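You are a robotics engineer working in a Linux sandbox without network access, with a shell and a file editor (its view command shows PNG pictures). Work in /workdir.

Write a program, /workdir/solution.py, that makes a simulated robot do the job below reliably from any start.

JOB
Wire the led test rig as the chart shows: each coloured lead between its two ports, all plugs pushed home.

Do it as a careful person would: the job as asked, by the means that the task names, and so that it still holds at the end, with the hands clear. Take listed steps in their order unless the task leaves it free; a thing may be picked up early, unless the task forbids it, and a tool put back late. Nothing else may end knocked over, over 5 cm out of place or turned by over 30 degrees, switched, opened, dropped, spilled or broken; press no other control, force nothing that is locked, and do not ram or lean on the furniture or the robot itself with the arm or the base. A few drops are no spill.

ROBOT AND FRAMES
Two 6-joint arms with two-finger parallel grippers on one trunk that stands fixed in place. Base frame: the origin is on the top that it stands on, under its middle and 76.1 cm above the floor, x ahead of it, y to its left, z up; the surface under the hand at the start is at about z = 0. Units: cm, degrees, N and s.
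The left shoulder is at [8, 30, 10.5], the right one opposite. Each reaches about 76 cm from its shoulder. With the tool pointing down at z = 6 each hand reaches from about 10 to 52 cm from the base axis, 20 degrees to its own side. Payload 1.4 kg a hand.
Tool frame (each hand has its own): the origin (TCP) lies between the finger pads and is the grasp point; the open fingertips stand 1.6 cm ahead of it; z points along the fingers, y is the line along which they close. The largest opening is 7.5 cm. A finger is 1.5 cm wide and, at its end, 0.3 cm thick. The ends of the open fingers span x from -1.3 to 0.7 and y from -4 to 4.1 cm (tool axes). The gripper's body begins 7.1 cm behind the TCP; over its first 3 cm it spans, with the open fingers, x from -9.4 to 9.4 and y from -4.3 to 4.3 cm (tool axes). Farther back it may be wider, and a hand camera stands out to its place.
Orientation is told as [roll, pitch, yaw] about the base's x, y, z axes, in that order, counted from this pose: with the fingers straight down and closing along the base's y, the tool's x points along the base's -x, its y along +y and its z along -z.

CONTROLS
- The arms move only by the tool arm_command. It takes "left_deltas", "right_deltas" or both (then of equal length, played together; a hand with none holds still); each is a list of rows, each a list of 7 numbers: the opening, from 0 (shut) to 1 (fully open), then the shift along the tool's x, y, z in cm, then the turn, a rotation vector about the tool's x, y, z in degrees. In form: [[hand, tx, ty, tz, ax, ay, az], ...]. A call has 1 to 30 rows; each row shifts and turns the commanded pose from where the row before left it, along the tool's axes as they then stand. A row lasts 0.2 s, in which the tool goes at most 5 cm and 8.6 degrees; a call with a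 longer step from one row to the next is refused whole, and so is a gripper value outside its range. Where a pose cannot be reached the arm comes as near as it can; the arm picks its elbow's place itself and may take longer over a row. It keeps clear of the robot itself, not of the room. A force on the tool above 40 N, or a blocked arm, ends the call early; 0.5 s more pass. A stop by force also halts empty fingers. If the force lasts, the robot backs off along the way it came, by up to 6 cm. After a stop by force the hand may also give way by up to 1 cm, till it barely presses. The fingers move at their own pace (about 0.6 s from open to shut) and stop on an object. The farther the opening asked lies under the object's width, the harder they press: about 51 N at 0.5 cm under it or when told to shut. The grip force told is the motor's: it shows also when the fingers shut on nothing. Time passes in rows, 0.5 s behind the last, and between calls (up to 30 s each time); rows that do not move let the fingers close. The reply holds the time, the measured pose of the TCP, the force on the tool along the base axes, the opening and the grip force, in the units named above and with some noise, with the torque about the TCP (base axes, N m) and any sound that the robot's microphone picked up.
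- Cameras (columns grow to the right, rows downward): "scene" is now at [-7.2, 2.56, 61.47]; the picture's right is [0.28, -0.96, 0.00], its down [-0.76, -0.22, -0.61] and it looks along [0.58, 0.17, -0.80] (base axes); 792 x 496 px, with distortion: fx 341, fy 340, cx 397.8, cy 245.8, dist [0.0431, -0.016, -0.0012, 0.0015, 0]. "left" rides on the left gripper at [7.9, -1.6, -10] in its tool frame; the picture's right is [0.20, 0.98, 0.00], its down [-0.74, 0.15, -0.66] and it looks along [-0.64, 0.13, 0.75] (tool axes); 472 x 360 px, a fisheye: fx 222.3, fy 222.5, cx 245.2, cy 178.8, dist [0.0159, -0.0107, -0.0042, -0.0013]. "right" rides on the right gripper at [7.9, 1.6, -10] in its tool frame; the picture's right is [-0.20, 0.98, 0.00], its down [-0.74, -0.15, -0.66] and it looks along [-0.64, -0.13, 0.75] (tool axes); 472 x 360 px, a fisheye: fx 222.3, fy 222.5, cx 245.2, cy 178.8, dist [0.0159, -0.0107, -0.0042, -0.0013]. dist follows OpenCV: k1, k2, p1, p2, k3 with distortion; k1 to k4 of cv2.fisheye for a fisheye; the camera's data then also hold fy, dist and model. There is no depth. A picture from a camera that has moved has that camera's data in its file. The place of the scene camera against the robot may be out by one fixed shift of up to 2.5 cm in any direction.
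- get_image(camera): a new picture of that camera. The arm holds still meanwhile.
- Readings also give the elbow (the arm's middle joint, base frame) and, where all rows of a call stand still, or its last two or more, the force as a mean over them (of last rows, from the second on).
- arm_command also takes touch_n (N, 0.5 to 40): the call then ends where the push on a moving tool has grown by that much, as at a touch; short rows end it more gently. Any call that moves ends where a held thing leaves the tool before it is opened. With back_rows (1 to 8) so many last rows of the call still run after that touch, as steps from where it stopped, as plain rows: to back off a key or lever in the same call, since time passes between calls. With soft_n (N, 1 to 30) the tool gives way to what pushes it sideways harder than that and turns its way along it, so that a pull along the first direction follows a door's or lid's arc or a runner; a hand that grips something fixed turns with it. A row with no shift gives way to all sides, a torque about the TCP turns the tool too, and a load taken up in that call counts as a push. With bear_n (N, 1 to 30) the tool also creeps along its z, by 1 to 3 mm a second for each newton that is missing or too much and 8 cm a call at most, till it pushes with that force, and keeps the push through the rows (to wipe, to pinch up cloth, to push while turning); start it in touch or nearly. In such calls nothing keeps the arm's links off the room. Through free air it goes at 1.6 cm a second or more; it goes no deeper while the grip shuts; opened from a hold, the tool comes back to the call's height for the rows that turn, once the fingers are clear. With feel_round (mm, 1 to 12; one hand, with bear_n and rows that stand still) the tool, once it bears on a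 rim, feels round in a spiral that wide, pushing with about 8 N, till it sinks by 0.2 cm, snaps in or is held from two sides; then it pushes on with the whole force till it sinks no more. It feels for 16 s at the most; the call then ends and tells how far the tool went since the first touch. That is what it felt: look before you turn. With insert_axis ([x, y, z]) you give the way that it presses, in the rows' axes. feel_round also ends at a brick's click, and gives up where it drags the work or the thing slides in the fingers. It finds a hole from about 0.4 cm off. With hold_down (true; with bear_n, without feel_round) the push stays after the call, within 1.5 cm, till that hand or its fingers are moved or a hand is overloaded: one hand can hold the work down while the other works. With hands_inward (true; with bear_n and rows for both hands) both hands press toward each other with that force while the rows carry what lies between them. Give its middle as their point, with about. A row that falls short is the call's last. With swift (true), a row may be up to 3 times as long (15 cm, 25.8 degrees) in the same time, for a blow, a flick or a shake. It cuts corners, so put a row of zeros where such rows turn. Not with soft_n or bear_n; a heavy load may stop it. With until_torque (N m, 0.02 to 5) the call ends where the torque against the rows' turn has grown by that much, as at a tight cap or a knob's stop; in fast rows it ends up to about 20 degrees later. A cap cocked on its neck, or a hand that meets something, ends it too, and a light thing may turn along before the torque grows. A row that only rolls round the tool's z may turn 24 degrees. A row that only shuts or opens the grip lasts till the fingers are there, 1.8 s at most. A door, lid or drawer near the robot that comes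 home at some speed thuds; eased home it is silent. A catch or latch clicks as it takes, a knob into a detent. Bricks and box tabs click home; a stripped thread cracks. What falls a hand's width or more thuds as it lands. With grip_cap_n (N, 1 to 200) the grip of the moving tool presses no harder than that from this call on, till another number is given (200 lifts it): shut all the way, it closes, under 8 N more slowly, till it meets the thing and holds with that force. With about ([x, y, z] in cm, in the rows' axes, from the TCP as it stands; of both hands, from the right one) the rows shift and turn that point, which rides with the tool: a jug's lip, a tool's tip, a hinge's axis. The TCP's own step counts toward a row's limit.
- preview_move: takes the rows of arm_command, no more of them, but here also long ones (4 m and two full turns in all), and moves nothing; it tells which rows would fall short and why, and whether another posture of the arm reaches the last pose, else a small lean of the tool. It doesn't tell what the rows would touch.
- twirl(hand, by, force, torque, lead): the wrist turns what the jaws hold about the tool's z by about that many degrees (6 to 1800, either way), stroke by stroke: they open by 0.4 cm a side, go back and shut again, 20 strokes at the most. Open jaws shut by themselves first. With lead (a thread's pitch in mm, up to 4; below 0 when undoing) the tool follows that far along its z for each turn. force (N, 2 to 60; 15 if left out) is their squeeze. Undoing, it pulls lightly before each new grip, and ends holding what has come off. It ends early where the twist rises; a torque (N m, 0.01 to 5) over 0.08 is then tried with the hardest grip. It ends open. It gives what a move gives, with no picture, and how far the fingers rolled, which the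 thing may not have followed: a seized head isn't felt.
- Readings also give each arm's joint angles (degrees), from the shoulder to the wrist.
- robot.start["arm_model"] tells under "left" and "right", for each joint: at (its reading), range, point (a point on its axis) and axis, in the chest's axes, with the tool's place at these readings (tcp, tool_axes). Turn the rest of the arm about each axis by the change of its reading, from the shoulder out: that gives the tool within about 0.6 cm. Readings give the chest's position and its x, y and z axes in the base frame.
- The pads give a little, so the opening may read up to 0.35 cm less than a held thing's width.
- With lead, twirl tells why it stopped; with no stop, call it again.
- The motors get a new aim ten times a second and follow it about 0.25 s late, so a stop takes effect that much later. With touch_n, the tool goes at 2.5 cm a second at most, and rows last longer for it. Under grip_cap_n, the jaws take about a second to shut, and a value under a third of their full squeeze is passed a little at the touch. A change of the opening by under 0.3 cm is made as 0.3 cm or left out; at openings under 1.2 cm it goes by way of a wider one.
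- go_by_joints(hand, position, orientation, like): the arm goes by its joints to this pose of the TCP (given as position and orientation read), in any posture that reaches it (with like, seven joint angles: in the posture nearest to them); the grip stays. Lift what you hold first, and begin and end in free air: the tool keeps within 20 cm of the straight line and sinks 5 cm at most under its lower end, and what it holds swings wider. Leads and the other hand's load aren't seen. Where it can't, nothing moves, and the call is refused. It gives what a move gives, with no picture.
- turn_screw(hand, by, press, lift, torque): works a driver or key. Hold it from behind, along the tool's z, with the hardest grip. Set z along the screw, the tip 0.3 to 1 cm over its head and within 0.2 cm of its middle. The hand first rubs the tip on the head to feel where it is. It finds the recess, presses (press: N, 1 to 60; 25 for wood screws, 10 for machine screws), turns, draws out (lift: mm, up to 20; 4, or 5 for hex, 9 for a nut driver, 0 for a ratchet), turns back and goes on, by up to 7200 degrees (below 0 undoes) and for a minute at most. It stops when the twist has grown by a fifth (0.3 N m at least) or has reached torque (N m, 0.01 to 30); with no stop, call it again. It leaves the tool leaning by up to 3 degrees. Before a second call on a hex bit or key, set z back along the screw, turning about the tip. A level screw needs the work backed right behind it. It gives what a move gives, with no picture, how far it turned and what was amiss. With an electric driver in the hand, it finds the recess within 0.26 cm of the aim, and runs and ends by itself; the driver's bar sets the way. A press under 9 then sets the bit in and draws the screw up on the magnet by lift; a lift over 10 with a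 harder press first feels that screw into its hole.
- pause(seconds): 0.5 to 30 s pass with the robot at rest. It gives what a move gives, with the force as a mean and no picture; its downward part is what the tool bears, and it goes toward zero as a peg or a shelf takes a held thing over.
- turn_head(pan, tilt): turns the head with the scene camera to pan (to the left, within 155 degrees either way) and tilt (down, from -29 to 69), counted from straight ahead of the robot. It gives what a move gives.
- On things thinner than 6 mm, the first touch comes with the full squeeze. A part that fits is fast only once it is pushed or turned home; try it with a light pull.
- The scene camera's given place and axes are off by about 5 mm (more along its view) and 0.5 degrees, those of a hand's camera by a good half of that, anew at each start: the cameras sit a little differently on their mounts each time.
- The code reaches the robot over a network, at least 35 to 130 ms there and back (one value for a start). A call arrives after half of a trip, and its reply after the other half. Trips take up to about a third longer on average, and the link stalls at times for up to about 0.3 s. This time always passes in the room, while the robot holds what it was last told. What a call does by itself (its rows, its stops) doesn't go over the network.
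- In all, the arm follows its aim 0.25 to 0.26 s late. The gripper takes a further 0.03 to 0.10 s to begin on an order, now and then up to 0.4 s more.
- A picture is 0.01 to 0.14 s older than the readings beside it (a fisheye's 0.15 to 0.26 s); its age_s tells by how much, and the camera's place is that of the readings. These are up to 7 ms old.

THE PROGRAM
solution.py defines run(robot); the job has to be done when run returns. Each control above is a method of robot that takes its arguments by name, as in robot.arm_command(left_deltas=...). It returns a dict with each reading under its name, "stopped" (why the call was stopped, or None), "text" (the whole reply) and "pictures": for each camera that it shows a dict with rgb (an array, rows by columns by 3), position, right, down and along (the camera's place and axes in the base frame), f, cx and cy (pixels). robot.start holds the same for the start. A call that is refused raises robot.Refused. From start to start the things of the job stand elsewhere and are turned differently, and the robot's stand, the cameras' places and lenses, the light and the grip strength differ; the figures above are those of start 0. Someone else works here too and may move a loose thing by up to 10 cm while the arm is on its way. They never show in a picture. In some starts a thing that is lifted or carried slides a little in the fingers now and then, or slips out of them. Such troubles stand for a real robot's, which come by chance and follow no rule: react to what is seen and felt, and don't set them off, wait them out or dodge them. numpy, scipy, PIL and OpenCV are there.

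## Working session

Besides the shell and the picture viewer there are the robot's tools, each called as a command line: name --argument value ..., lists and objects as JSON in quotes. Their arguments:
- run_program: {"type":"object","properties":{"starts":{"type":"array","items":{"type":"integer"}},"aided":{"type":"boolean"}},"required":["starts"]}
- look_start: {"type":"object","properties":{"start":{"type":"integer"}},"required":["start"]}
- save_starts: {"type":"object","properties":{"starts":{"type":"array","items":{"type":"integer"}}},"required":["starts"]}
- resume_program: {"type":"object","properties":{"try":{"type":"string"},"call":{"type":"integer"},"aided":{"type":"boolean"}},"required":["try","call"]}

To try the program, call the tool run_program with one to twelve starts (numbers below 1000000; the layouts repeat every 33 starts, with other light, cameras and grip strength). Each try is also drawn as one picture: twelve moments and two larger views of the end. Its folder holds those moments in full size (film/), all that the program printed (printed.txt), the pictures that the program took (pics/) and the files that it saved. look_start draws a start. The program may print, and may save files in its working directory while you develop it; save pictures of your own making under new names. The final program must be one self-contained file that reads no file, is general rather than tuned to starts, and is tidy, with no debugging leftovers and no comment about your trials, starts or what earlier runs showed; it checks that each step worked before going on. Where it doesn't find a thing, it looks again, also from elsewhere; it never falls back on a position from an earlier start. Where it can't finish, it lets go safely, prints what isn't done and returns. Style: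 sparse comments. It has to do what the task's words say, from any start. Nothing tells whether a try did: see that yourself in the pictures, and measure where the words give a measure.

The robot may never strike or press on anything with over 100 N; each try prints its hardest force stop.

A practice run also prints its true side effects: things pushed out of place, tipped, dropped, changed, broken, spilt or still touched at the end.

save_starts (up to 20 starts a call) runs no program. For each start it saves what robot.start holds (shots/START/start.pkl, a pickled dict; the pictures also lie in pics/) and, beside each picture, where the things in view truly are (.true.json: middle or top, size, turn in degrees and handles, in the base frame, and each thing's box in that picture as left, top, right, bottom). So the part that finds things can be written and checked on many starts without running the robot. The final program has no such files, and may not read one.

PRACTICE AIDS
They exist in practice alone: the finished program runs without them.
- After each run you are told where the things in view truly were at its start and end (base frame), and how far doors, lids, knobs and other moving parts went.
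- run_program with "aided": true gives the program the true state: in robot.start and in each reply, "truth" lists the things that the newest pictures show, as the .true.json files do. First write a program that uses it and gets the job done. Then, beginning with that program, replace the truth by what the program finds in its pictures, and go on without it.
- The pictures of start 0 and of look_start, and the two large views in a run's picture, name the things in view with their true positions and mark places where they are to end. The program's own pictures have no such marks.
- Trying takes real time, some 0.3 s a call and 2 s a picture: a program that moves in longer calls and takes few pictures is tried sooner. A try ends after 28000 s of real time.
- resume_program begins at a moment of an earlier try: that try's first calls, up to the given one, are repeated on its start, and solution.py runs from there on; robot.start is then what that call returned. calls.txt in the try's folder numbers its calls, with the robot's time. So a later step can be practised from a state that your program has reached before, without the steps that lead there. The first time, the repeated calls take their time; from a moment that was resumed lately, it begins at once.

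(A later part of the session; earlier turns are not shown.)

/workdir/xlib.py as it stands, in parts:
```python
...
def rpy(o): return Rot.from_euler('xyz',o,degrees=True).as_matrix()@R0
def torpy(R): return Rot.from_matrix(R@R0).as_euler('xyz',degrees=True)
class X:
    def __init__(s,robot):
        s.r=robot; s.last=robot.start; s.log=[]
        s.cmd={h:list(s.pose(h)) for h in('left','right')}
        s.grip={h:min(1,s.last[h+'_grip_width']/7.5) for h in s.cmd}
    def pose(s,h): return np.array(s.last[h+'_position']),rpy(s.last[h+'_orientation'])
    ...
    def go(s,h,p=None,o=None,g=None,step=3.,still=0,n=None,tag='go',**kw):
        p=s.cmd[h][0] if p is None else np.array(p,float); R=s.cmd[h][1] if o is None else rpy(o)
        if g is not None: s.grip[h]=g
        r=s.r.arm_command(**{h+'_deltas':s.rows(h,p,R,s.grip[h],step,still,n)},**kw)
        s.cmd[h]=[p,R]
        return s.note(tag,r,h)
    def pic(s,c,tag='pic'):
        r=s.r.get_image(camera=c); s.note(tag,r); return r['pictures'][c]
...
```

View /workdir/v/a.png

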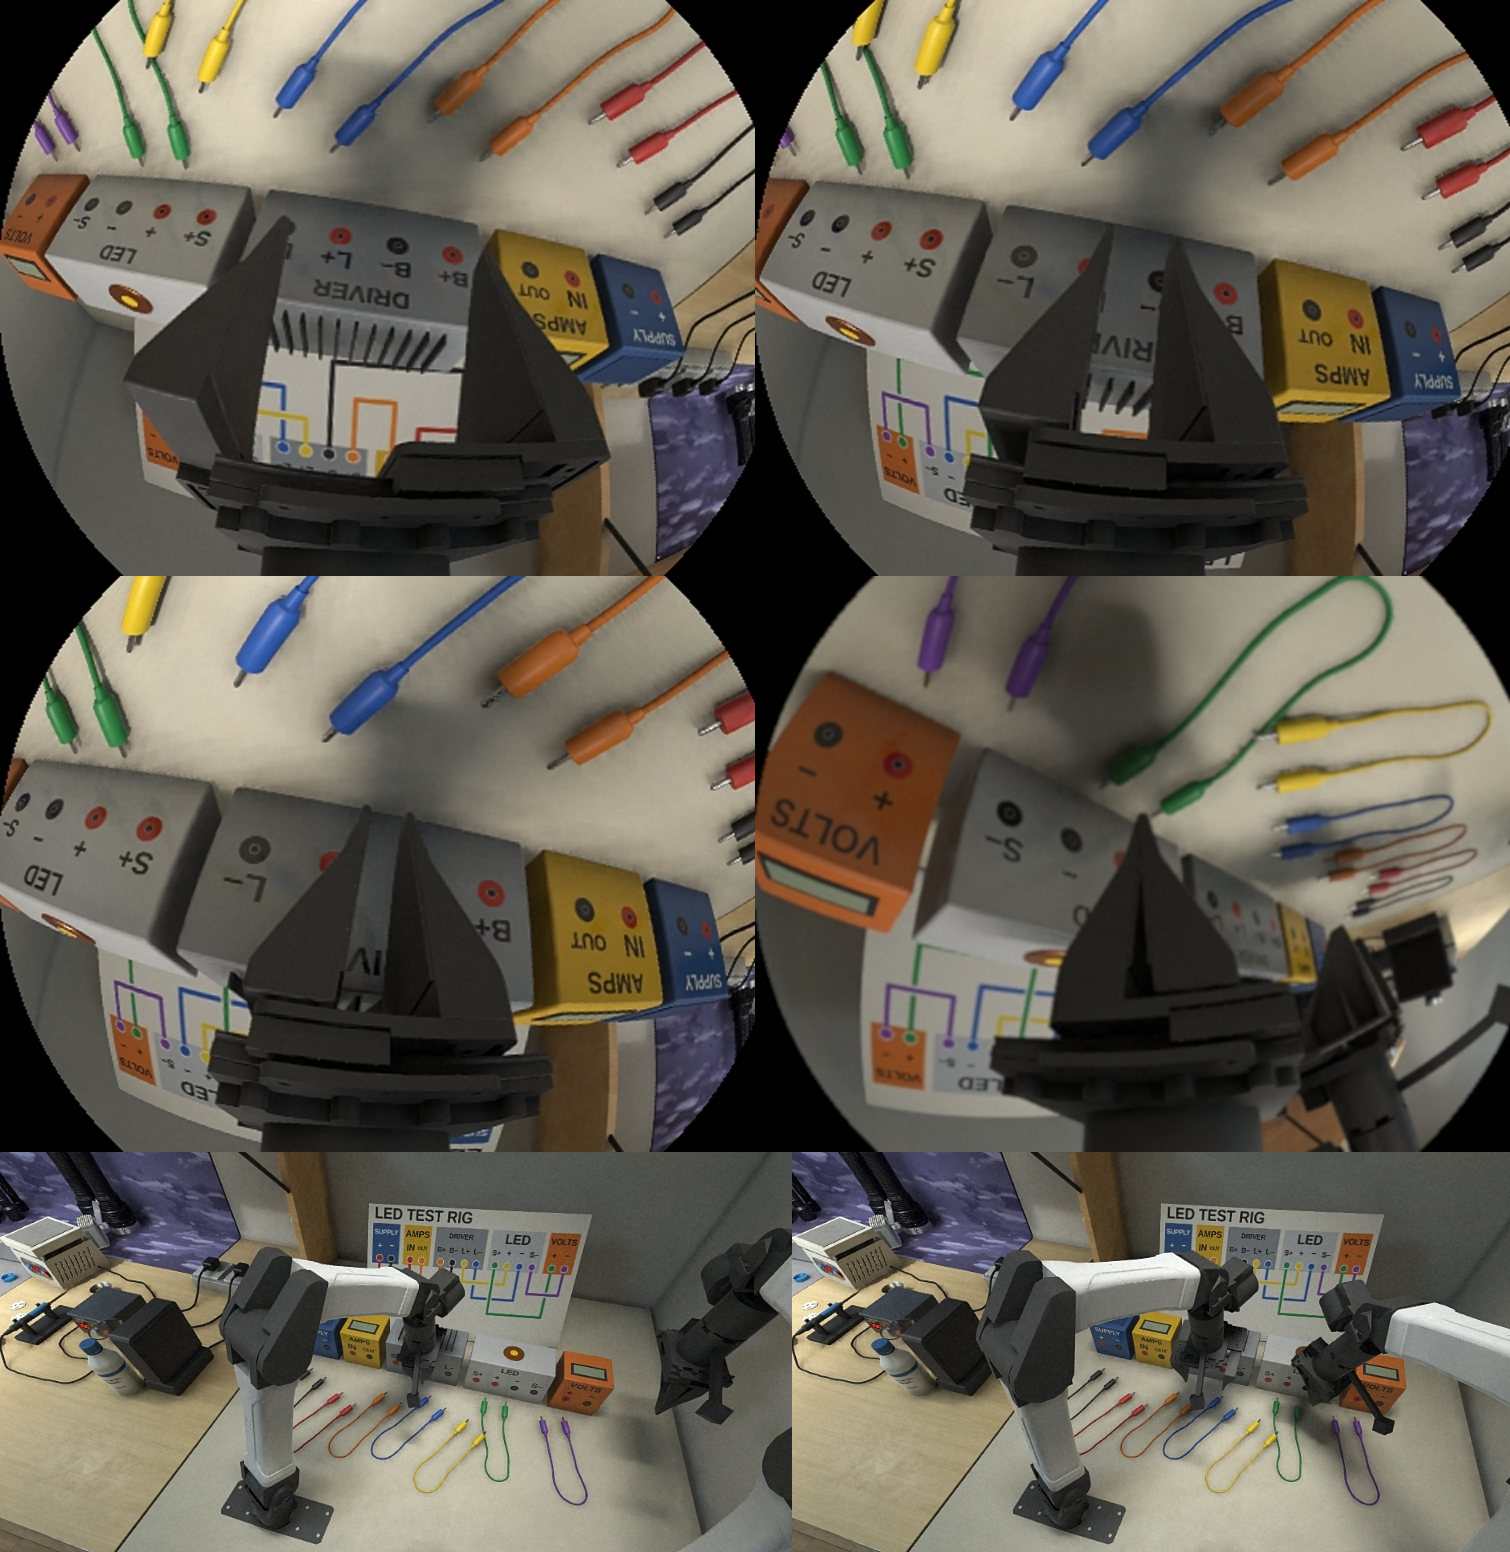

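```bash
cd /workdir; cat > cam.py <<'E'
import numpy as np, cv2, pickle
from scipy.spatial.transform import Rotation as Rot
from scipy.optimize import least_squares
class Cam:
    def __init__(s,p):
        s.rgb=p['rgb']; s.p=np.array(p['position'],float)
        u,_,vt=np.linalg.svd(np.array([p['right'],p['down'],p['along']],float).T); s.R=u@vt
        s.f=np.array([p['f'],p['fy']]); s.c=np.array([p['cx'],p['cy']]); s.k=np.array(p['dist'],float); s.fish=p['model']=='fisheye'
        s.K=np.array([[s.f[0],0,s.c[0]],[0,s.f[1],s.c[1]],[0,0,1]])
    def moved(s,x):
        import copy; c=copy.copy(s); c.p=s.p+x[:3]; c.R=Rot.from_rotvec(np.radians(x[3:6])).as_matrix()@s.R; return c
    def px(s,P):
        q=(np.asarray(P,float)-s.p)@s.R; k=s.k
        if s.fish:
            r=np.hypot(q[...,0],q[...,1])+1e-9; t=np.arctan2(r,q[...,2]); t2=t*t
            return q[...,:2]*(t*(1+t2*(k[0]+t2*(k[1]+t2*(k[2]+t2*k[3]))))/r)[...,None]*s.f+s.c
        x=q[...,0]/q[...,2];y=q[...,1]/q[...,2];r=x*x+y*y;g=1+r*(k[0]+r*(k[1]+r*k[4]))
        return np.stack([x*g+2*k[2]*x*y+k[3]*(r+2*x*x),y*g+k[2]*(r+2*y*y)+2*k[3]*x*y],-1)*s.f+s.c
    def ray(s,uv):
        uv=np.asarray(uv,float); a=uv.reshape(-1,1,2)
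        n=(cv2.fisheye.undistortPoints(a,s.K,s.k) if s.fish else cv2.undistortPoints(a,s.K,s.k)).reshape(-1,2)
        d=np.c_[n,np.ones(len(n))]@s.R.T
        return (d/np.linalg.norm(d,axis=1)[:,None]).reshape(uv.shape[:-1]+(3,))
    def onz(s,uv,z):
        d=s.ray(uv); return s.p+d*((z-s.p[2])/d[...,2])[...,None]
    def view(s,P): 
        m=s.px(P).astype(np.float32); return cv2.remap(s.rgb,m[...,0],m[...,1],cv2.INTER_CUBIC)
def pics(run):
    L=pickle.load(open(f'runs/{run}/log.pkl','rb'))
    return [(k,Cam(v),i) for i,(t,r,c) in enumerate(L) for k,v in r.get('pictures',{}).items()],L
def tri(cams,uvs):
    A=np.zeros((3,3));b=np.zeros(3)
    for c,u in zip(cams,uvs):
        d=c.ray(u);M=np.eye(3)-np.outer(d,d);A+=M;b+=M@c.p
    return np.linalg.solve(A,b)
def save(n,im): cv2.imwrite('v/'+n+'.png',np.ascontiguousarray(im[...,::-1]) if im.ndim==3 else im)
E
python3 -c "
from cam import *
P,L=pics('004_start0'); print([(k,i) for k,c,i in P])
T=np.array([[35.2,6.1,-120],[37.5,10.1,-120],[33.8,15.8,-116],[35.8,20,-116],[30.5,25.9,-119],[32.8,29.9,-119],[35.8,35.2,-111],[37.4,39.5,-111],[31.4,-3.5,-117],[33.5,.6,-117]])
U=np.array([(297,87),(355,128),(461,92),(511,135),(622,103),(646,146),(670,194),(688,221),(155,37),(211,67)])
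U=(U+.5)/1.6-.5
c=P[2][1]
def pts(o): a=np.radians(T[:,2]+90); return np.c_[T[:,0]+o*np.cos(a),T[:,1]+o*np.sin(a),0*a+.65]
r=least_squares(lambda x:(c.moved(x).px(pts(0))-U).ravel(),np.zeros(6)); print(r.x.round(2),r.fun.round(1))
c2=c.moved(r.x)
s=P[1][1]
g=np.stack(np.meshgrid(np.arange(50,15,-.05),np.arange(45,-25,-.05),indexing='ij'),-1); g=np.dstack([g,g[...,0]*0+.65])
a=c2.view(g); b=s.view(g)
for im in (a,b):
  for p in pts(0): cv2.circle(im,(int((45-p[1])/.05),int((50-p[0])/.05)),3,(255,0,255),-1)
save('a',np.vstack([a[:520],b[:700]]))
"
```

```text
[('right', 4), ('scene', 5), ('left', 7), ('left', 9), ('left', 11), ('scene', 12), ('right', 49), ('scene', 50)]
[ 0.31  0.65 -0.32 -0.61  1.71 -0.62] [-0.8  1.4  0.8 -0.5 -1.4  1.4  0.5  1.1  0.2 -1.4  0.9  0.4 -0.2  0.4
 -0.5 -1.  -0.2  0.8  0.7 -2.7]
```

View /workdir/v/a.png

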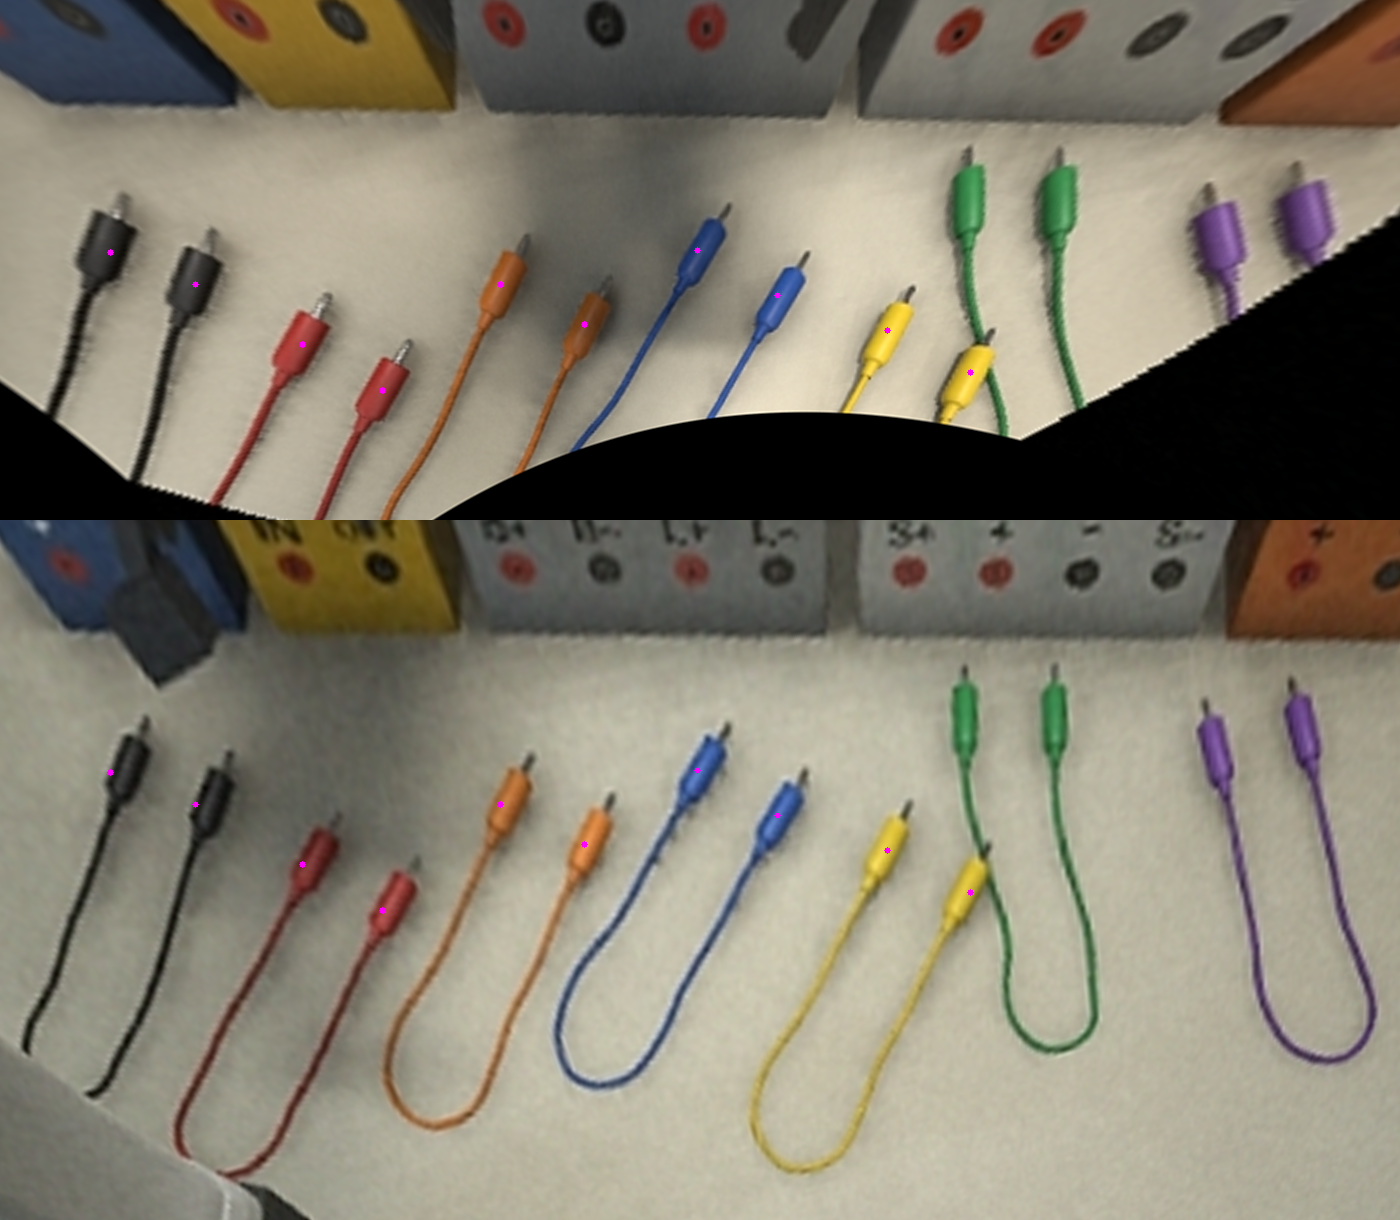

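```bash
cd /workdir; python3 -c "
from cam import *
P,L=pics('004_start0')
c2=P[2][1].moved(np.array([ 0.31,0.65,-0.32,-0.61,1.71,-0.62]))
s=P[1][1]
Y,Z=np.meshgrid(np.arange(48,-32,-.05),np.arange(12,-2,-.05))
g=np.dstack([44.2+.012*Y,Y,Z])
out=[]
for c in (c2,s,P[3][1].moved(np.array([ 0.31,0.65,-0.32,-0.61,1.71,-0.62]))):
    im=c.view(g)
    for z in range(0,12,2): cv2.line(im,(0,int((12-z)*20)),(30,int((12-z)*20)),(255,0,255)); cv2.putText(im,str(z),(32,int((12-z)*20)+4),0,.4,(255,0,255))
    for y in range(-30,48,5): cv2.line(im,(int((48-y)*20),250),(int((48-y)*20),265),(255,0,255)); cv2.putText(im,str(y),(int((48-y)*20),278),0,.4,(255,0,255))
    out.append(im)
save('a',np.vstack(out))
"
```

```text
(no output)
```

View /workdir/v/a.png

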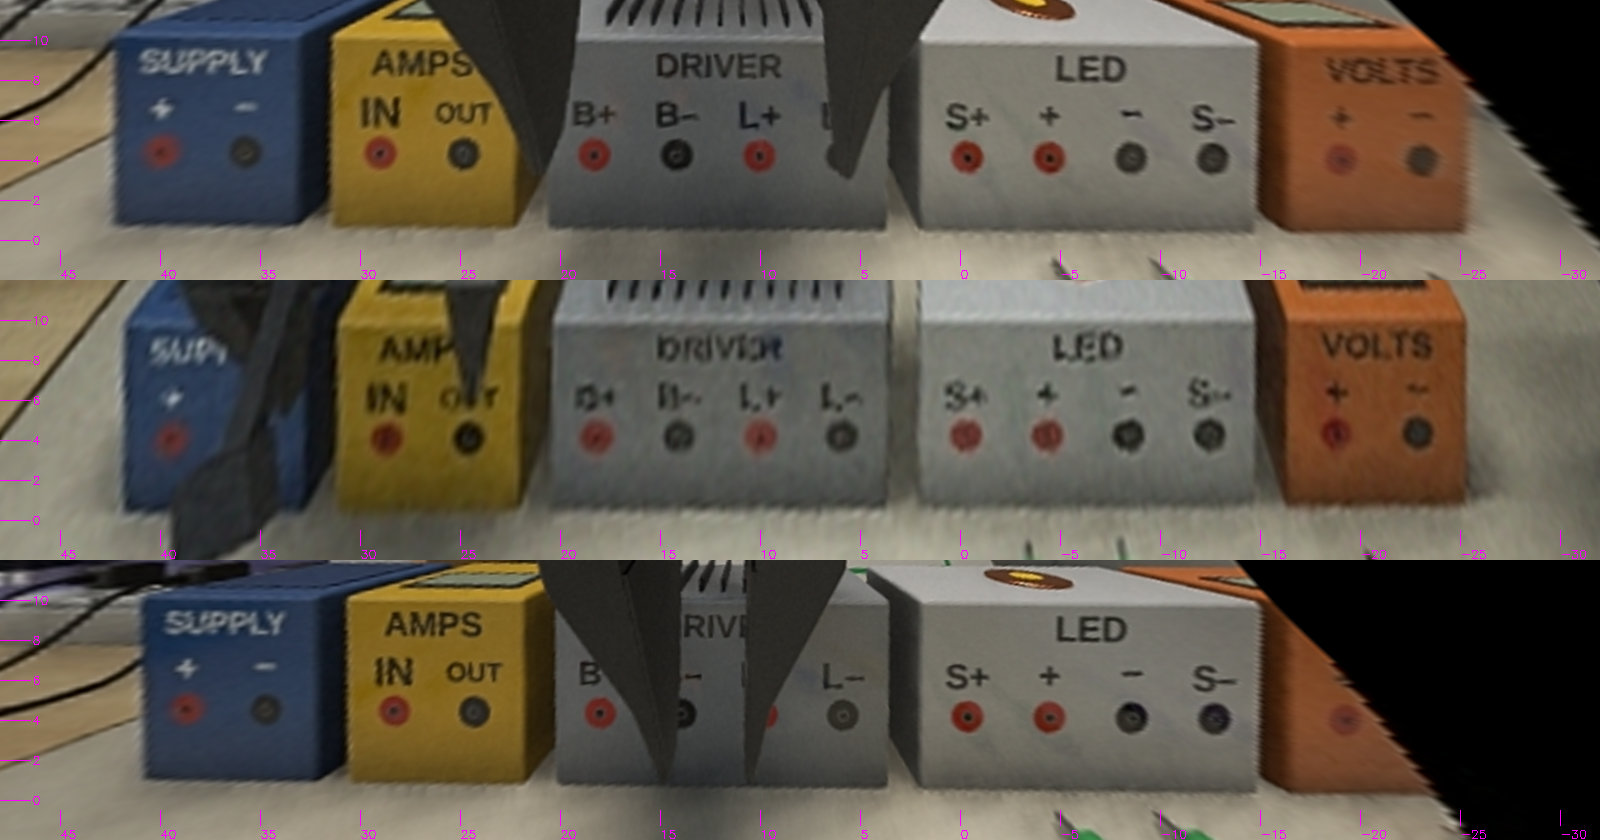

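```bash
cd /workdir; cat >> xlib.py <<'E'
    def settle(s,h,p,o,k=3,tol=.1):
        p=np.array(p,float); R=rpy(o)
        for i in range(k):
            q,Q=s.pose(h); e=p-q; E=R@Q.T
            if np.linalg.norm(e)<tol: break
            s.go(h,s.cmd[h][0]+.8*e,torpy(Rot.from_rotvec(.6*Rot.from_matrix(E).as_rotvec()).as_matrix()@s.cmd[h][1]),still=1,tag='settle')
    def sync(s,h): s.cmd[h]=list(s.pose(h))
E
cat > e2.py <<'E'
def extra(r): print('   >>',[l for l in r['text'].split('\n') if not l.startswith(('left_','right_','t:','chest','head'))])
def run(robot):
    x=X(robot)
    x.go('right',[34,-22,12],[0,-35,80],g=0); x.go('right',[36,-16,5],[0,-35,80],g=1)
    o=[0,-25,-30]; a=np.radians(-30); u=np.array([np.cos(a),np.sin(a),0])
    P=np.array([37.5,10.1,.65])-np.array([.13,.46,-.66])
    z=rpy(o)[:,2]
    x.go('left',[36,20,13],o,g=.45)
    x.go('left',P-z*1.0+[0,0,3],o); x.settle('left',P-z*1.0+[0,0,3],o); x.pic('left')
    r=x.go('left',x.cmd['left'][0]-[0,0,5],step=.3,touch_n=4,tag='touch'); extra(r); x.sync('left'); x.pic('left'); x.pic('right')
    x.go('left',n=1); x.go('left',n=1)
    x.go('left',g=0,n=1,still=2); x.pic('left'); x.pic('right')
    x.go('left',x.cmd['left'][0]+[-1,0,4]); x.pic('left');x.pic('right'); print(x.last['truth'][10:12])
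    x.go('left',[39,5.4,5.2],[0,-25,0]); x.settle('left',[39,5.4,5.2],[0,-25,0]); x.pic('left');x.pic('right'); print(x.last['truth'][10:12])
    x.save()
E
cat xlib.py e2.py > solution.py
```

```text
(no output)
```

run_program --starts '[0]' --aided true

```text
start 0: the program ran to its end; ended at 23 s after 24 calls; force stops 0; side effects: rg blue lead a is still touched; picture: runs/005_start0/film.png
truly, at the start (base frame, cm): black test lead middle [26.9, 41.1, 0.3]; black test plug middle [37.4, 39.5, 0.6], turned -111.0 degrees; black test plug middle [35.8, 35.2, 0.6], turned -111.0 degrees; red test lead middle [22.6, 32.8, 0.3]; red test plug middle [32.8, 29.9, 0.6], turned -119.0 degrees; red test plug middle [30.5, 25.9, 0.6], turned -119.0 degrees; orange test lead middle [25.4, 22.3, 0.3]; orange test plug middle [35.8, 20.0, 0.6], turned -116.0 degrees; orange test plug middle [33.8, 15.8, 0.6], turned -116.0 degrees; blue test lead middle [27.4, 13.3, 0.3]; blue test plug middle [37.5, 10.1, 0.6], turned -120.0 degrees; blue test plug middle [35.2, 6.1, 0.6], turned -120.0 degrees; yellow test lead middle [23.3, 3.3, 0.3]; yellow test plug middle [33.5, 0.6, 0.6], turned -117.0 degrees; yellow test plug middle [31.4, -3.5, 0.6], turned -117.0 degrees; green test lead middle [30.1, -7.0, 0.3]
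truly, at the end (base frame, cm): black test lead middle [26.9, 41.1, 0.3]; black test plug middle [37.4, 39.5, 0.6], turned -111.0 degrees; black test plug middle [35.8, 35.2, 0.6], turned -111.0 degrees; red test lead middle [22.6, 32.8, 0.3]; red test plug middle [32.8, 29.9, 0.6], turned -119.0 degrees; red test plug middle [30.5, 25.9, 0.6], turned -119.0 degrees; orange test lead middle [25.4, 22.3, 0.3]; orange test plug middle [35.8, 20.0, 0.6], turned -116.0 degrees; orange test plug middle [33.8, 15.8, 0.6], turned -116.0 degrees; blue test lead middle [28.6, 7.1, 1.3]; blue test plug middle [39.6, 6.1, 3.6], turned -90.0 degrees; blue test plug middle [37.3, 4.5, 0.7], turned -89.0 degrees; yellow test lead middle [23.2, 3.3, 0.3]; yellow test plug middle [33.5, 0.6, 0.6], turned -117.0 degrees; yellow test plug middle [31.4, -3.5, 0.6], turned -117.0 degrees; green test lead middle [30.1, -7.0, 0.3]
6, -25.0, -31.3] F [0.0, -0.2, 1.4] w 3.4 0.0 None []
settle t 9.2 cmd [37.23  9.83  4.64] [  0.4 -25.  -29.2] got [37.21, 9.77, 5.55] [-0.3, -25.5, -29.5] F [0.5, 1.4, 2.1] w 3.4 0.0 None []
settle t 10.2 cmd [37.07  9.89  4.37] [  0.5 -24.7 -29.5] got [37.24, 9.79, 5.42] [-0.1, -25.7, -29.6] F [0.4, 0.8, 2.0] w 3.4 0.1 None []
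settle t 11.2 cmd [36.88  9.94  4.21] [  0.6 -24.3 -29.8] got [37.16, 9.77, 5.26] [-0.1, -25.5, -29.7] F [-0.2, 1.3, 1.7] w 3.4 0.1 None []
touch t 14.7 cmd [36.88  9.94 -0.79] [  0.6 -24.3 -29.8] got [36.98, 9.83, 2.11] [-0.1, -25.0, -29.8] F [-0.4, 1.0, 2.4] w 3.4 0.1 stopped in row 14 (left hand): the force on the tool changed by as much as was asked; the commanded pose now lies on the row's line, as far along as the tool got []
   >> ["left joints allow a turn about the tool's z of: [120.0, -120.0]", "stopped in row 14 (left hand): the force on the tool changed by as much as was asked; the commanded pose now lies on the row's line, as far along as the tool got"]
go t 15.7 cmd [36.98  9.83  2.11] [ -0.1 -25.  -29.8] got [36.98, 9.83, 2.12] [0.0, -25.0, -29.8] F [-0.8, 1.4, -0.3] w 3.4 0.0 None []
go t 16.5 cmd [36.98  9.83  2.11] [ -0.1 -25.  -29.8] got [36.98, 9.83, 2.12] [0.0, -25.0, -29.8] F [0.7, 0.5, -0.8] w 3.4 0.1 None []
go t 17.9 cmd [36.98  9.83  2.11] [ -0.1 -25.  -29.8] got [36.98, 9.82, 2.12] [0.0, -25.0, -29.8] F [-0.5, 1.3, -0.1] w 1.15 50.9 None []
go t 19.2 cmd [35.98  9.83  6.11] [ -0.1 -25.  -29.8] got [35.81, 9.84, 4.97] [0.3, -23.5, -30.2] F [1.3, 0.8, -1.9] w 1.15 51.1 None []
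[{'name': 'blue test plug', 'centre': [36.1, 10.0, 3.3], 'size': [1.3, 1.3, 5.0], 'yaw': -121.0, 'tilt': 88, 'foot_top_z': [2.6, 4.1]}, {'name': 'blue test plug', 'centre': [35.2, 6.1, 0.6], 'size': [1.3, 1.3, 5.0], 'yaw': -120.0, 'tilt': 90, 'foot_top_z': [0.0, 1.3]}]
go t 21.1 cmd [39.   5.4  5.2] [  0. -25.   0.] got [38.9, 5.39, 5.5] [-0.4, -25.2, -1.7] F [-3.0, 3.1, -2.0] w 1.15 50.8 None []
settle t 22.1 cmd [39.08  5.41  4.96] [  0.2 -24.9   1. ] got [38.92, 5.54, 5.21] [0.3, -25.0, 0.5] F [-2.7, 4.8, -0.8] w 1.15 50.5 None []
settle t 23.1 cmd [39.14  5.3   4.95] [  0.1 -24.9   0.7] got [38.95, 5.47, 5.15] [0.3, -25.0, 0.6] F [-3.8, 3.7, -1.7] w 1.15 51.0 None []
[{'name': 'blue test plug', 'centre': [39.6, 6.1, 3.6], 'size': [1.3, 1.3, 5.0], 'yaw': -90.0, 'tilt': 89, 'foot_top_z': [2.9, 4.3]}, {'name': 'blue test plug', 'centre': [37.3, 4.5, 0.7], 'size': [1.3, 1.3, 5.0], 'yaw': -89.0, 'tilt': 90, 'foot_top_z': [-0.1, 1.4]}]
```

```bash
cd /workdir; cat >> cam.py <<'E'
def crop(c,u,v,r=70,s=3): return cv2.resize(cv2.getRectSubPix(c.rgb,(2*r,2*r),(float(u),float(v))),None,fx=s,fy=s,interpolation=cv2.INTER_CUBIC)
def sheet(ims,n):
    ims=list(ims); ims+=[ims[0]*0]*(-len(ims)%n); return np.vstack([np.hstack(ims[i:i+n]) for i in range(0,len(ims),n)])
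E
python3 -c "
from cam import *
P,L=pics('005_start0')
l=[c for k,c,i in P if k=='left']; r=[c for k,c,i in P if k=='right']
a=sheet([crop(c,245,165,60,3)[::-1,::-1] for c in l[1:]],4)
b=sheet([crop(c,*c.px(p),60,3)[::-1,::-1] for c,p in zip(r,[[37,10,2],[37,10,2],[36,10,4],[39,6,4]])],4)
d=np.hstack([cv2.resize(l[-1].rgb,(720,549)),cv2.resize(r[-1].rgb,(720,549))])[::-1,::-1]
save('a',np.vstack([a,b,d]))
"
```

```text
(no output)
```

View /workdir/v/a.png

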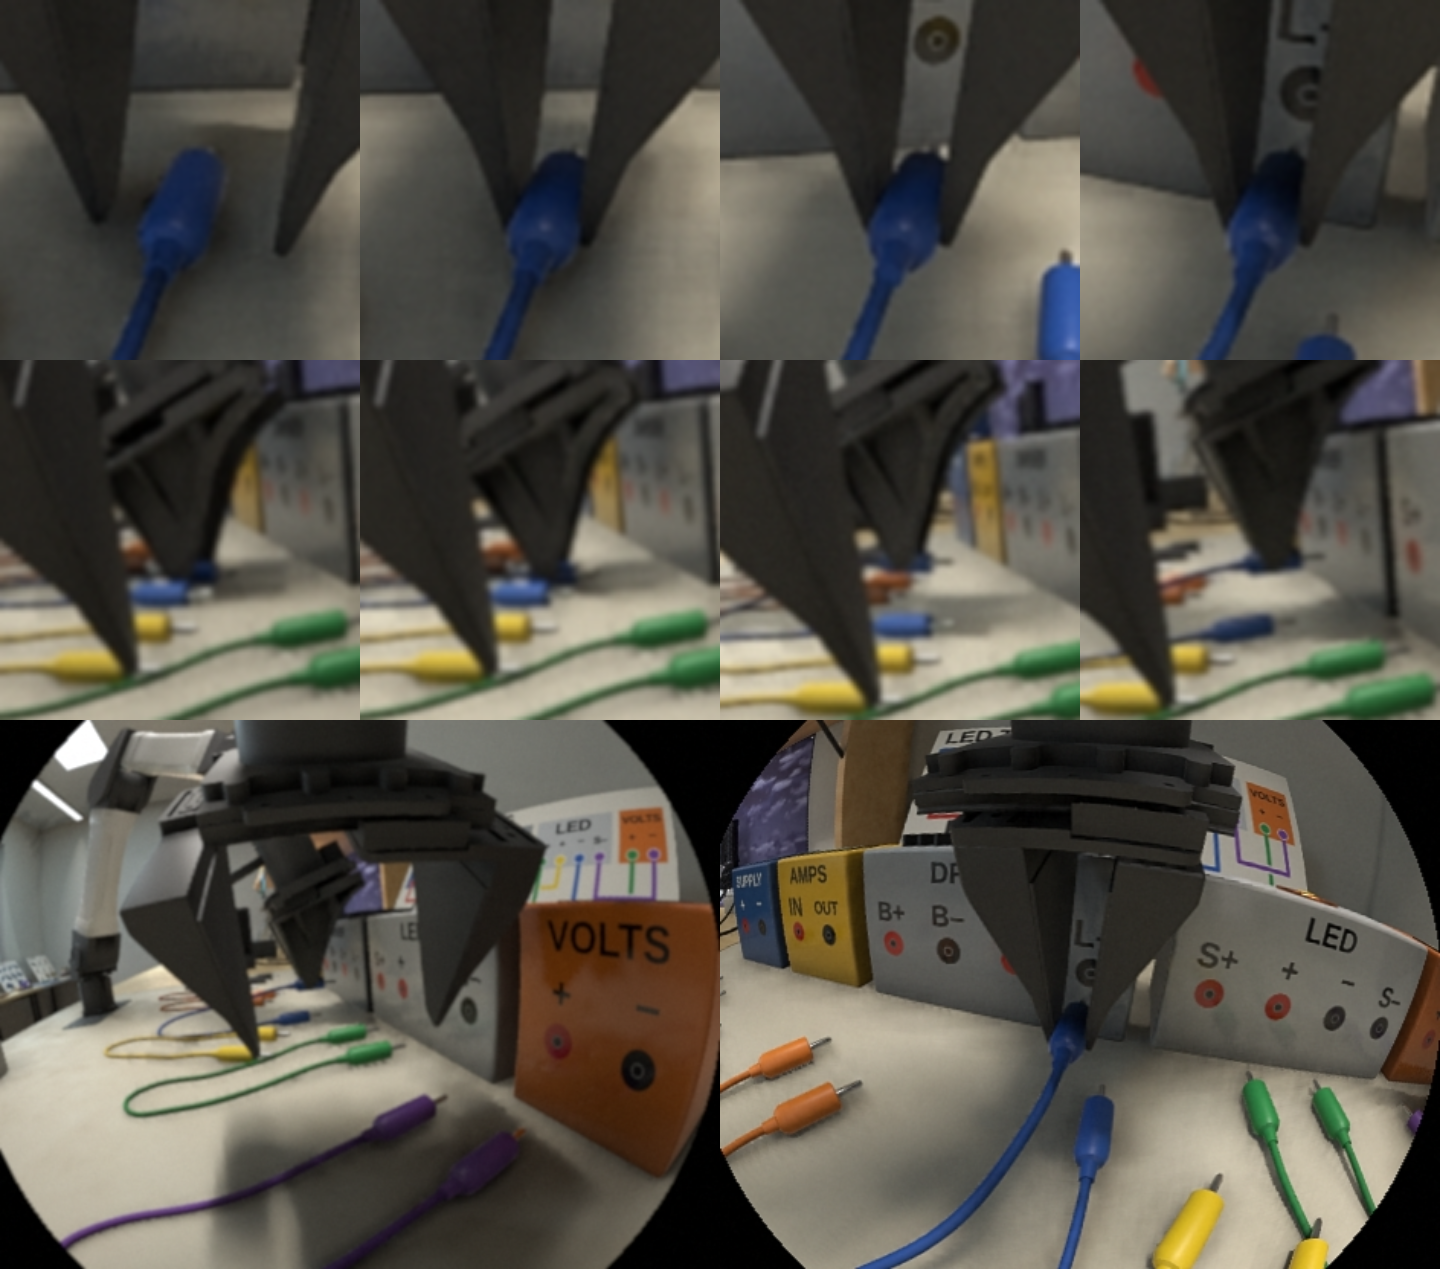

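```bash
cd /workdir; cat >> xlib.py <<'E'
def extra(r): print('   >>',[l for l in r['text'].split('\n') if not l.startswith(('left_','right_','t:','chest','head')) and 'joints allow' not in l])
def tr(x,name): print('   T',[(t['centre'],t['yaw'],t['tilt'],t['foot_top_z']) for t in x.last.get('truth',[]) if t['name']==name+' test plug'])
E
cat > e3.py <<'E'
def run(robot):
    x=X(robot); h='left'
    x.go(h,x.cmd[h][0]+[1.5,-.3,0]); tr(x,'blue'); x.pic('left'); tr(x,'blue')
    r=x.go(h,x.cmd[h][0]+[3,0,0],step=.2,touch_n=5,tag='touch'); extra(r); x.sync(h); tr(x,'blue'); x.pic('left'); x.pic('right'); tr(x,'blue')
    ax=(x.pose(h)[1].T@[1,0,0]).tolist()
    r=x.go(h,n=3,bear_n=20,feel_round=5,insert_axis=ax,tag='feel'); extra(r); x.sync(h); x.pic('left'); x.pic('right'); tr(x,'blue')
    x.go(h,g=.3,n=1,still=1); x.pic('left'); tr(x,'blue')
    x.go(h,x.cmd[h][0]+[-1,0,4]); x.pic('left'); x.pic('right'); tr(x,'blue')
    x.save()
E
cat xlib.py e3.py > solution.py; tail -4 runs/005_start0/calls.txt
```

```text
21 22.1 s arm_command
22 23.1 s arm_command
23 23.2 s get_image
24 23.3 s get_image
```

resume_program --try "005_start0" --call 22 --aided true

```text
start 0: the program ran to its end; ended at 49 s after 13 calls; force stops 0; side effects: none; picture: runs/006_start0/film.png
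truly, at the start (base frame, cm): black test lead middle [26.9, 41.1, 0.3]; black test plug middle [37.4, 39.5, 0.6], turned -111.0 degrees; black test plug middle [35.8, 35.2, 0.6], turned -111.0 degrees; red test lead middle [22.6, 32.8, 0.3]; red test plug middle [32.8, 29.9, 0.6], turned -119.0 degrees; red test plug middle [30.5, 25.9, 0.6], turned -119.0 degrees; orange test lead middle [25.4, 22.3, 0.3]; orange test plug middle [35.8, 20.0, 0.6], turned -116.0 degrees; orange test plug middle [33.8, 15.8, 0.6], turned -116.0 degrees; blue test lead middle [27.4, 13.3, 0.3]; blue test plug middle [37.5, 10.1, 0.6], turned -120.0 degrees; blue test plug middle [35.2, 6.1, 0.6], turned -120.0 degrees; yellow test lead middle [23.3, 3.3, 0.3]; yellow test plug middle [33.5, 0.6, 0.6], turned -117.0 degrees; yellow test plug middle [31.4, -3.5, 0.6], turned -117.0 degrees; green test lead middle [30.1, -7.0, 0.3]
truly, at the end (base frame, cm): black test lead middle [26.9, 41.1, 0.3]; black test plug middle [37.4, 39.5, 0.6], turned -111.0 degrees; black test plug middle [35.8, 35.2, 0.6], turned -111.0 degrees; red test lead middle [22.6, 32.8, 0.3]; red test plug middle [32.8, 29.9, 0.6], turned -119.0 degrees; red test plug middle [30.5, 25.9, 0.6], turned -119.0 degrees; orange test lead middle [25.4, 22.3, 0.3]; orange test plug middle [35.8, 20.0, 0.6], turned -116.0 degrees; orange test plug middle [33.8, 15.8, 0.6], turned -116.0 degrees; blue test lead middle [28.3, 7.9, 0.3]; blue test plug middle [39.0, 6.0, 0.7], turned -111.0 degrees; blue test plug middle [37.5, 4.5, 0.7], turned -92.0 degrees; yellow test lead middle [23.2, 3.3, 0.3]; yellow test plug middle [33.5, 0.6, 0.6], turned -117.0 degrees; yellow test plug middle [31.4, -3.5, 0.6], turned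 -117.0 degrees; green test lead middle [30.1, -7.0, 0.3]
go t 24.5 cmd [40.47  5.19  5.19] [  0.3 -25.    0.6] got [40.32, 4.73, 5.23] [-0.1, -25.5, 1.0] F [-4.4, 2.7, -0.7] w 1.15 0.0 None []
   T [([39.0, 6.0, 0.7], -111.0, 90, [0.0, 1.3]), ([37.5, 4.5, 0.7], -92.0, 90, [0.0, 1.3])]
   T [([39.0, 6.0, 0.7], -111.0, 90, [0.0, 1.3]), ([37.5, 4.5, 0.7], -92.0, 90, [0.0, 1.3])]
touch t 28.0 cmd [43.47  5.19  5.19] [  0.3 -25.    0.6] got [41.27, 4.85, 5.58] [1.0, -23.4, -0.2] F [0.6, -1.6, -0.4] w 1.15 0.1 stopped in row 14 (left hand): the force on the tool changed by as much as was asked; the commanded pose now lies on the row's line, as far along as the tool got []
   >> ["stopped in row 14 (left hand): the force on the tool changed by as much as was asked; the commanded pose now lies on the row's line, as far along as the tool got"]
   T [([39.0, 6.0, 0.7], -111.0, 90, [0.0, 1.3]), ([37.5, 4.5, 0.7], -92.0, 90, [0.0, 1.3])]
   T [([39.0, 6.0, 0.7], -111.0, 90, [0.0, 1.3]), ([37.5, 4.5, 0.7], -92.0, 90, [0.0, 1.3])]
feel t 46.4 cmd [41.27  4.85  5.58] [  1.  -23.4  -0.2] got [41.03, 5.08, 6.46] [-0.8, -14.4, -2.2] F [-11.6, -2.7, 2.3] w 1.12 0.1 None []
   >> ['the left tool went since the first touch: [-0.55, -0.12, 0.72]']
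   T [([39.0, 6.0, 0.7], -111.0, 90, [0.0, 1.3]), ([37.5, 4.5, 0.7], -92.0, 90, [0.0, 1.3])]
go t 47.9 cmd [41.03  5.08  6.46] [ -0.8 -14.4  -2.2] got [41.03, 4.86, 6.5] [-1.1, -14.6, -2.6] F [-9.7, -4.1, 3.4] w 2.18 0.0 None []
   T [([39.0, 6.0, 0.7], -111.0, 90, [0.0, 1.3]), ([37.5, 4.5, 0.7], -92.0, 90, [0.0, 1.3])]
go t 49.0 cmd [40.03  5.08 10.46] [ -0.8 -14.4  -2.2] got [41.79, 5.85, 7.59] [2.4, -17.0, -2.6] F [-4.7, -1.1, -2.6] w 2.21 0.0 None []
   T [([39.0, 6.0, 0.7], -111.0, 90, [0.0, 1.3]), ([37.5, 4.5, 0.7], -92.0, 90, [0.0, 1.3])]
```

```bash
cd /workdir; sed -i "s|s.grip={h:min(1,s.last\[h+'_grip_width'\]/7.5) for h in s.cmd}|s.grip={h:0 if s.last[h+'_grasp_force']>5 else min(1,s.last[h+'_grip_width']/7.5) for h in s.cmd}|" xlib.py; python3 -c "
from cam import *
P,L=pics('006_start0')
l=[c for k,c,i in P if k=='left']; r=[c for k,c,i in P if k=='right']
b=sheet([crop(c,*c.px([41,5,7]),70,4)[::-1,::-1] for c in r[:2]]+[crop(l[1],245,200,140,2)[::-1,::-1]],3)
save('a',b)
"; ls runs/006_start0/film
```

```text
00_0s.png
01_7s.png
02_7s.png
03_15s.png
04_15s.png
05_21s.png
06_21s.png
07_28s.png
08_28s.png
09_46s.png
10_46s.png
11_49s.png
```

View /workdir/v/a.png

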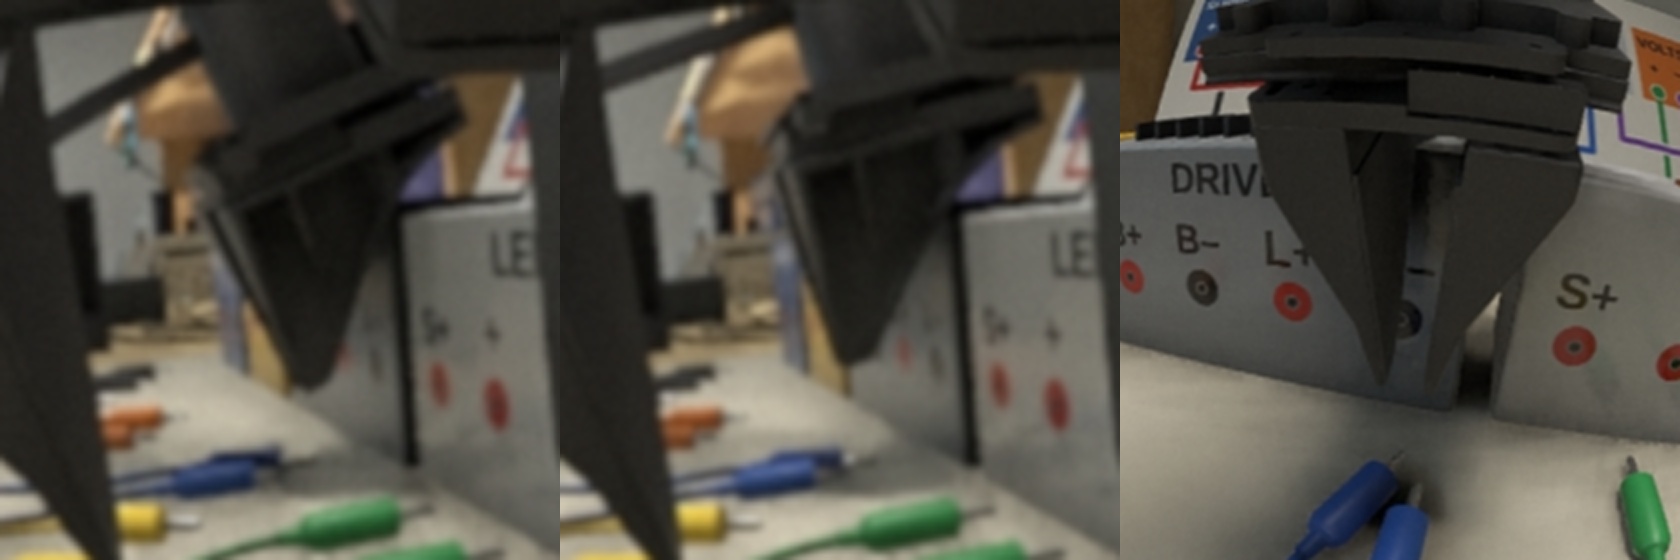

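View /workdir/runs/006_start0/film.png

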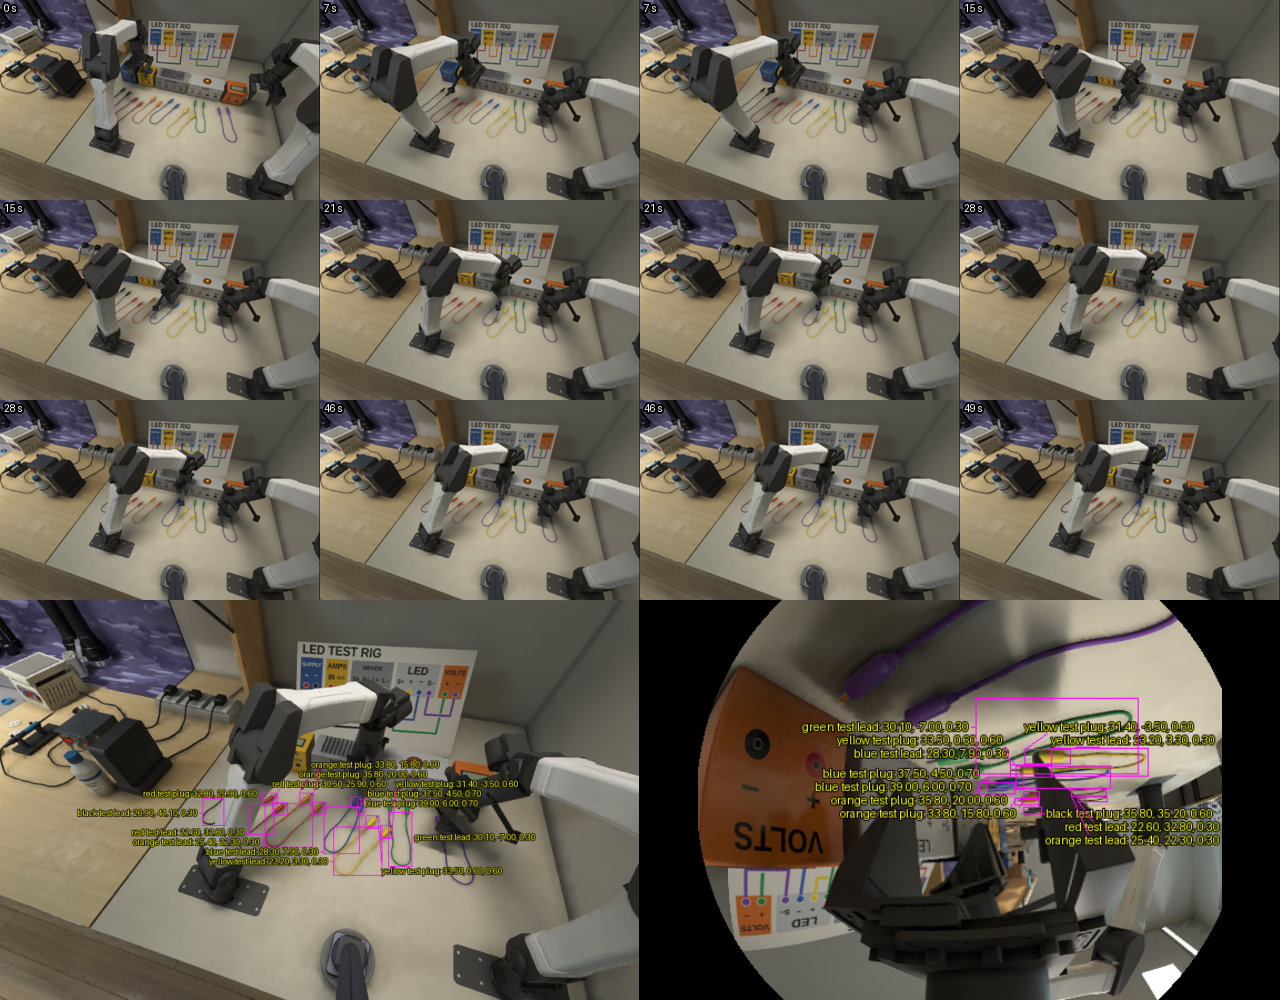

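```bash
cd /workdir
cat > e4.py <<'E'
def run(robot):
    x=X(robot); h='left'
    x.go('right',[34,-22,12],[0,-35,80],g=0); x.go('right',[35,-12,5],[0,-35,80],g=1)
    x.go(h,[36,20,13],[0,-35,0],g=.17)
    for t in (30,35,40,45,50):
        o=[0,-t,0]; z=rpy(o)[:,2]; P=np.array([41,5.6,4.4])-z
        x.go(h,P,o); x.settle(h,P,o,k=2)
        r=x.go(h,x.cmd[h][0]+[4,0,0],step=.2,touch_n=4,tag='FACE'); x.sync(h); x.pic('right'); x.pic('left')
        x.go(h,x.cmd[h][0]+[-2,0,0])
    x.go(h,[36,14,9],[0,-35,0])
    for t in (25,35,40,45,50,55):
        o=[0,-t,0]; z=rpy(o)[:,2]; P=np.array([41.5,14,4.])-z
        if t<40: P[0]-=1.5
        x.go(h,P,o); x.settle(h,P,o,k=2)
        r=x.go(h,x.cmd[h][0]+[0,0,-5],step=.25,touch_n=4,tag='TABLE'); x.sync(h); x.pic('right'); x.pic('left')
        x.go(h,x.cmd[h][0]+[0,0,3])
    x.save()
E
cat xlib.py e4.py > solution.py
```

```text
(no output)
```

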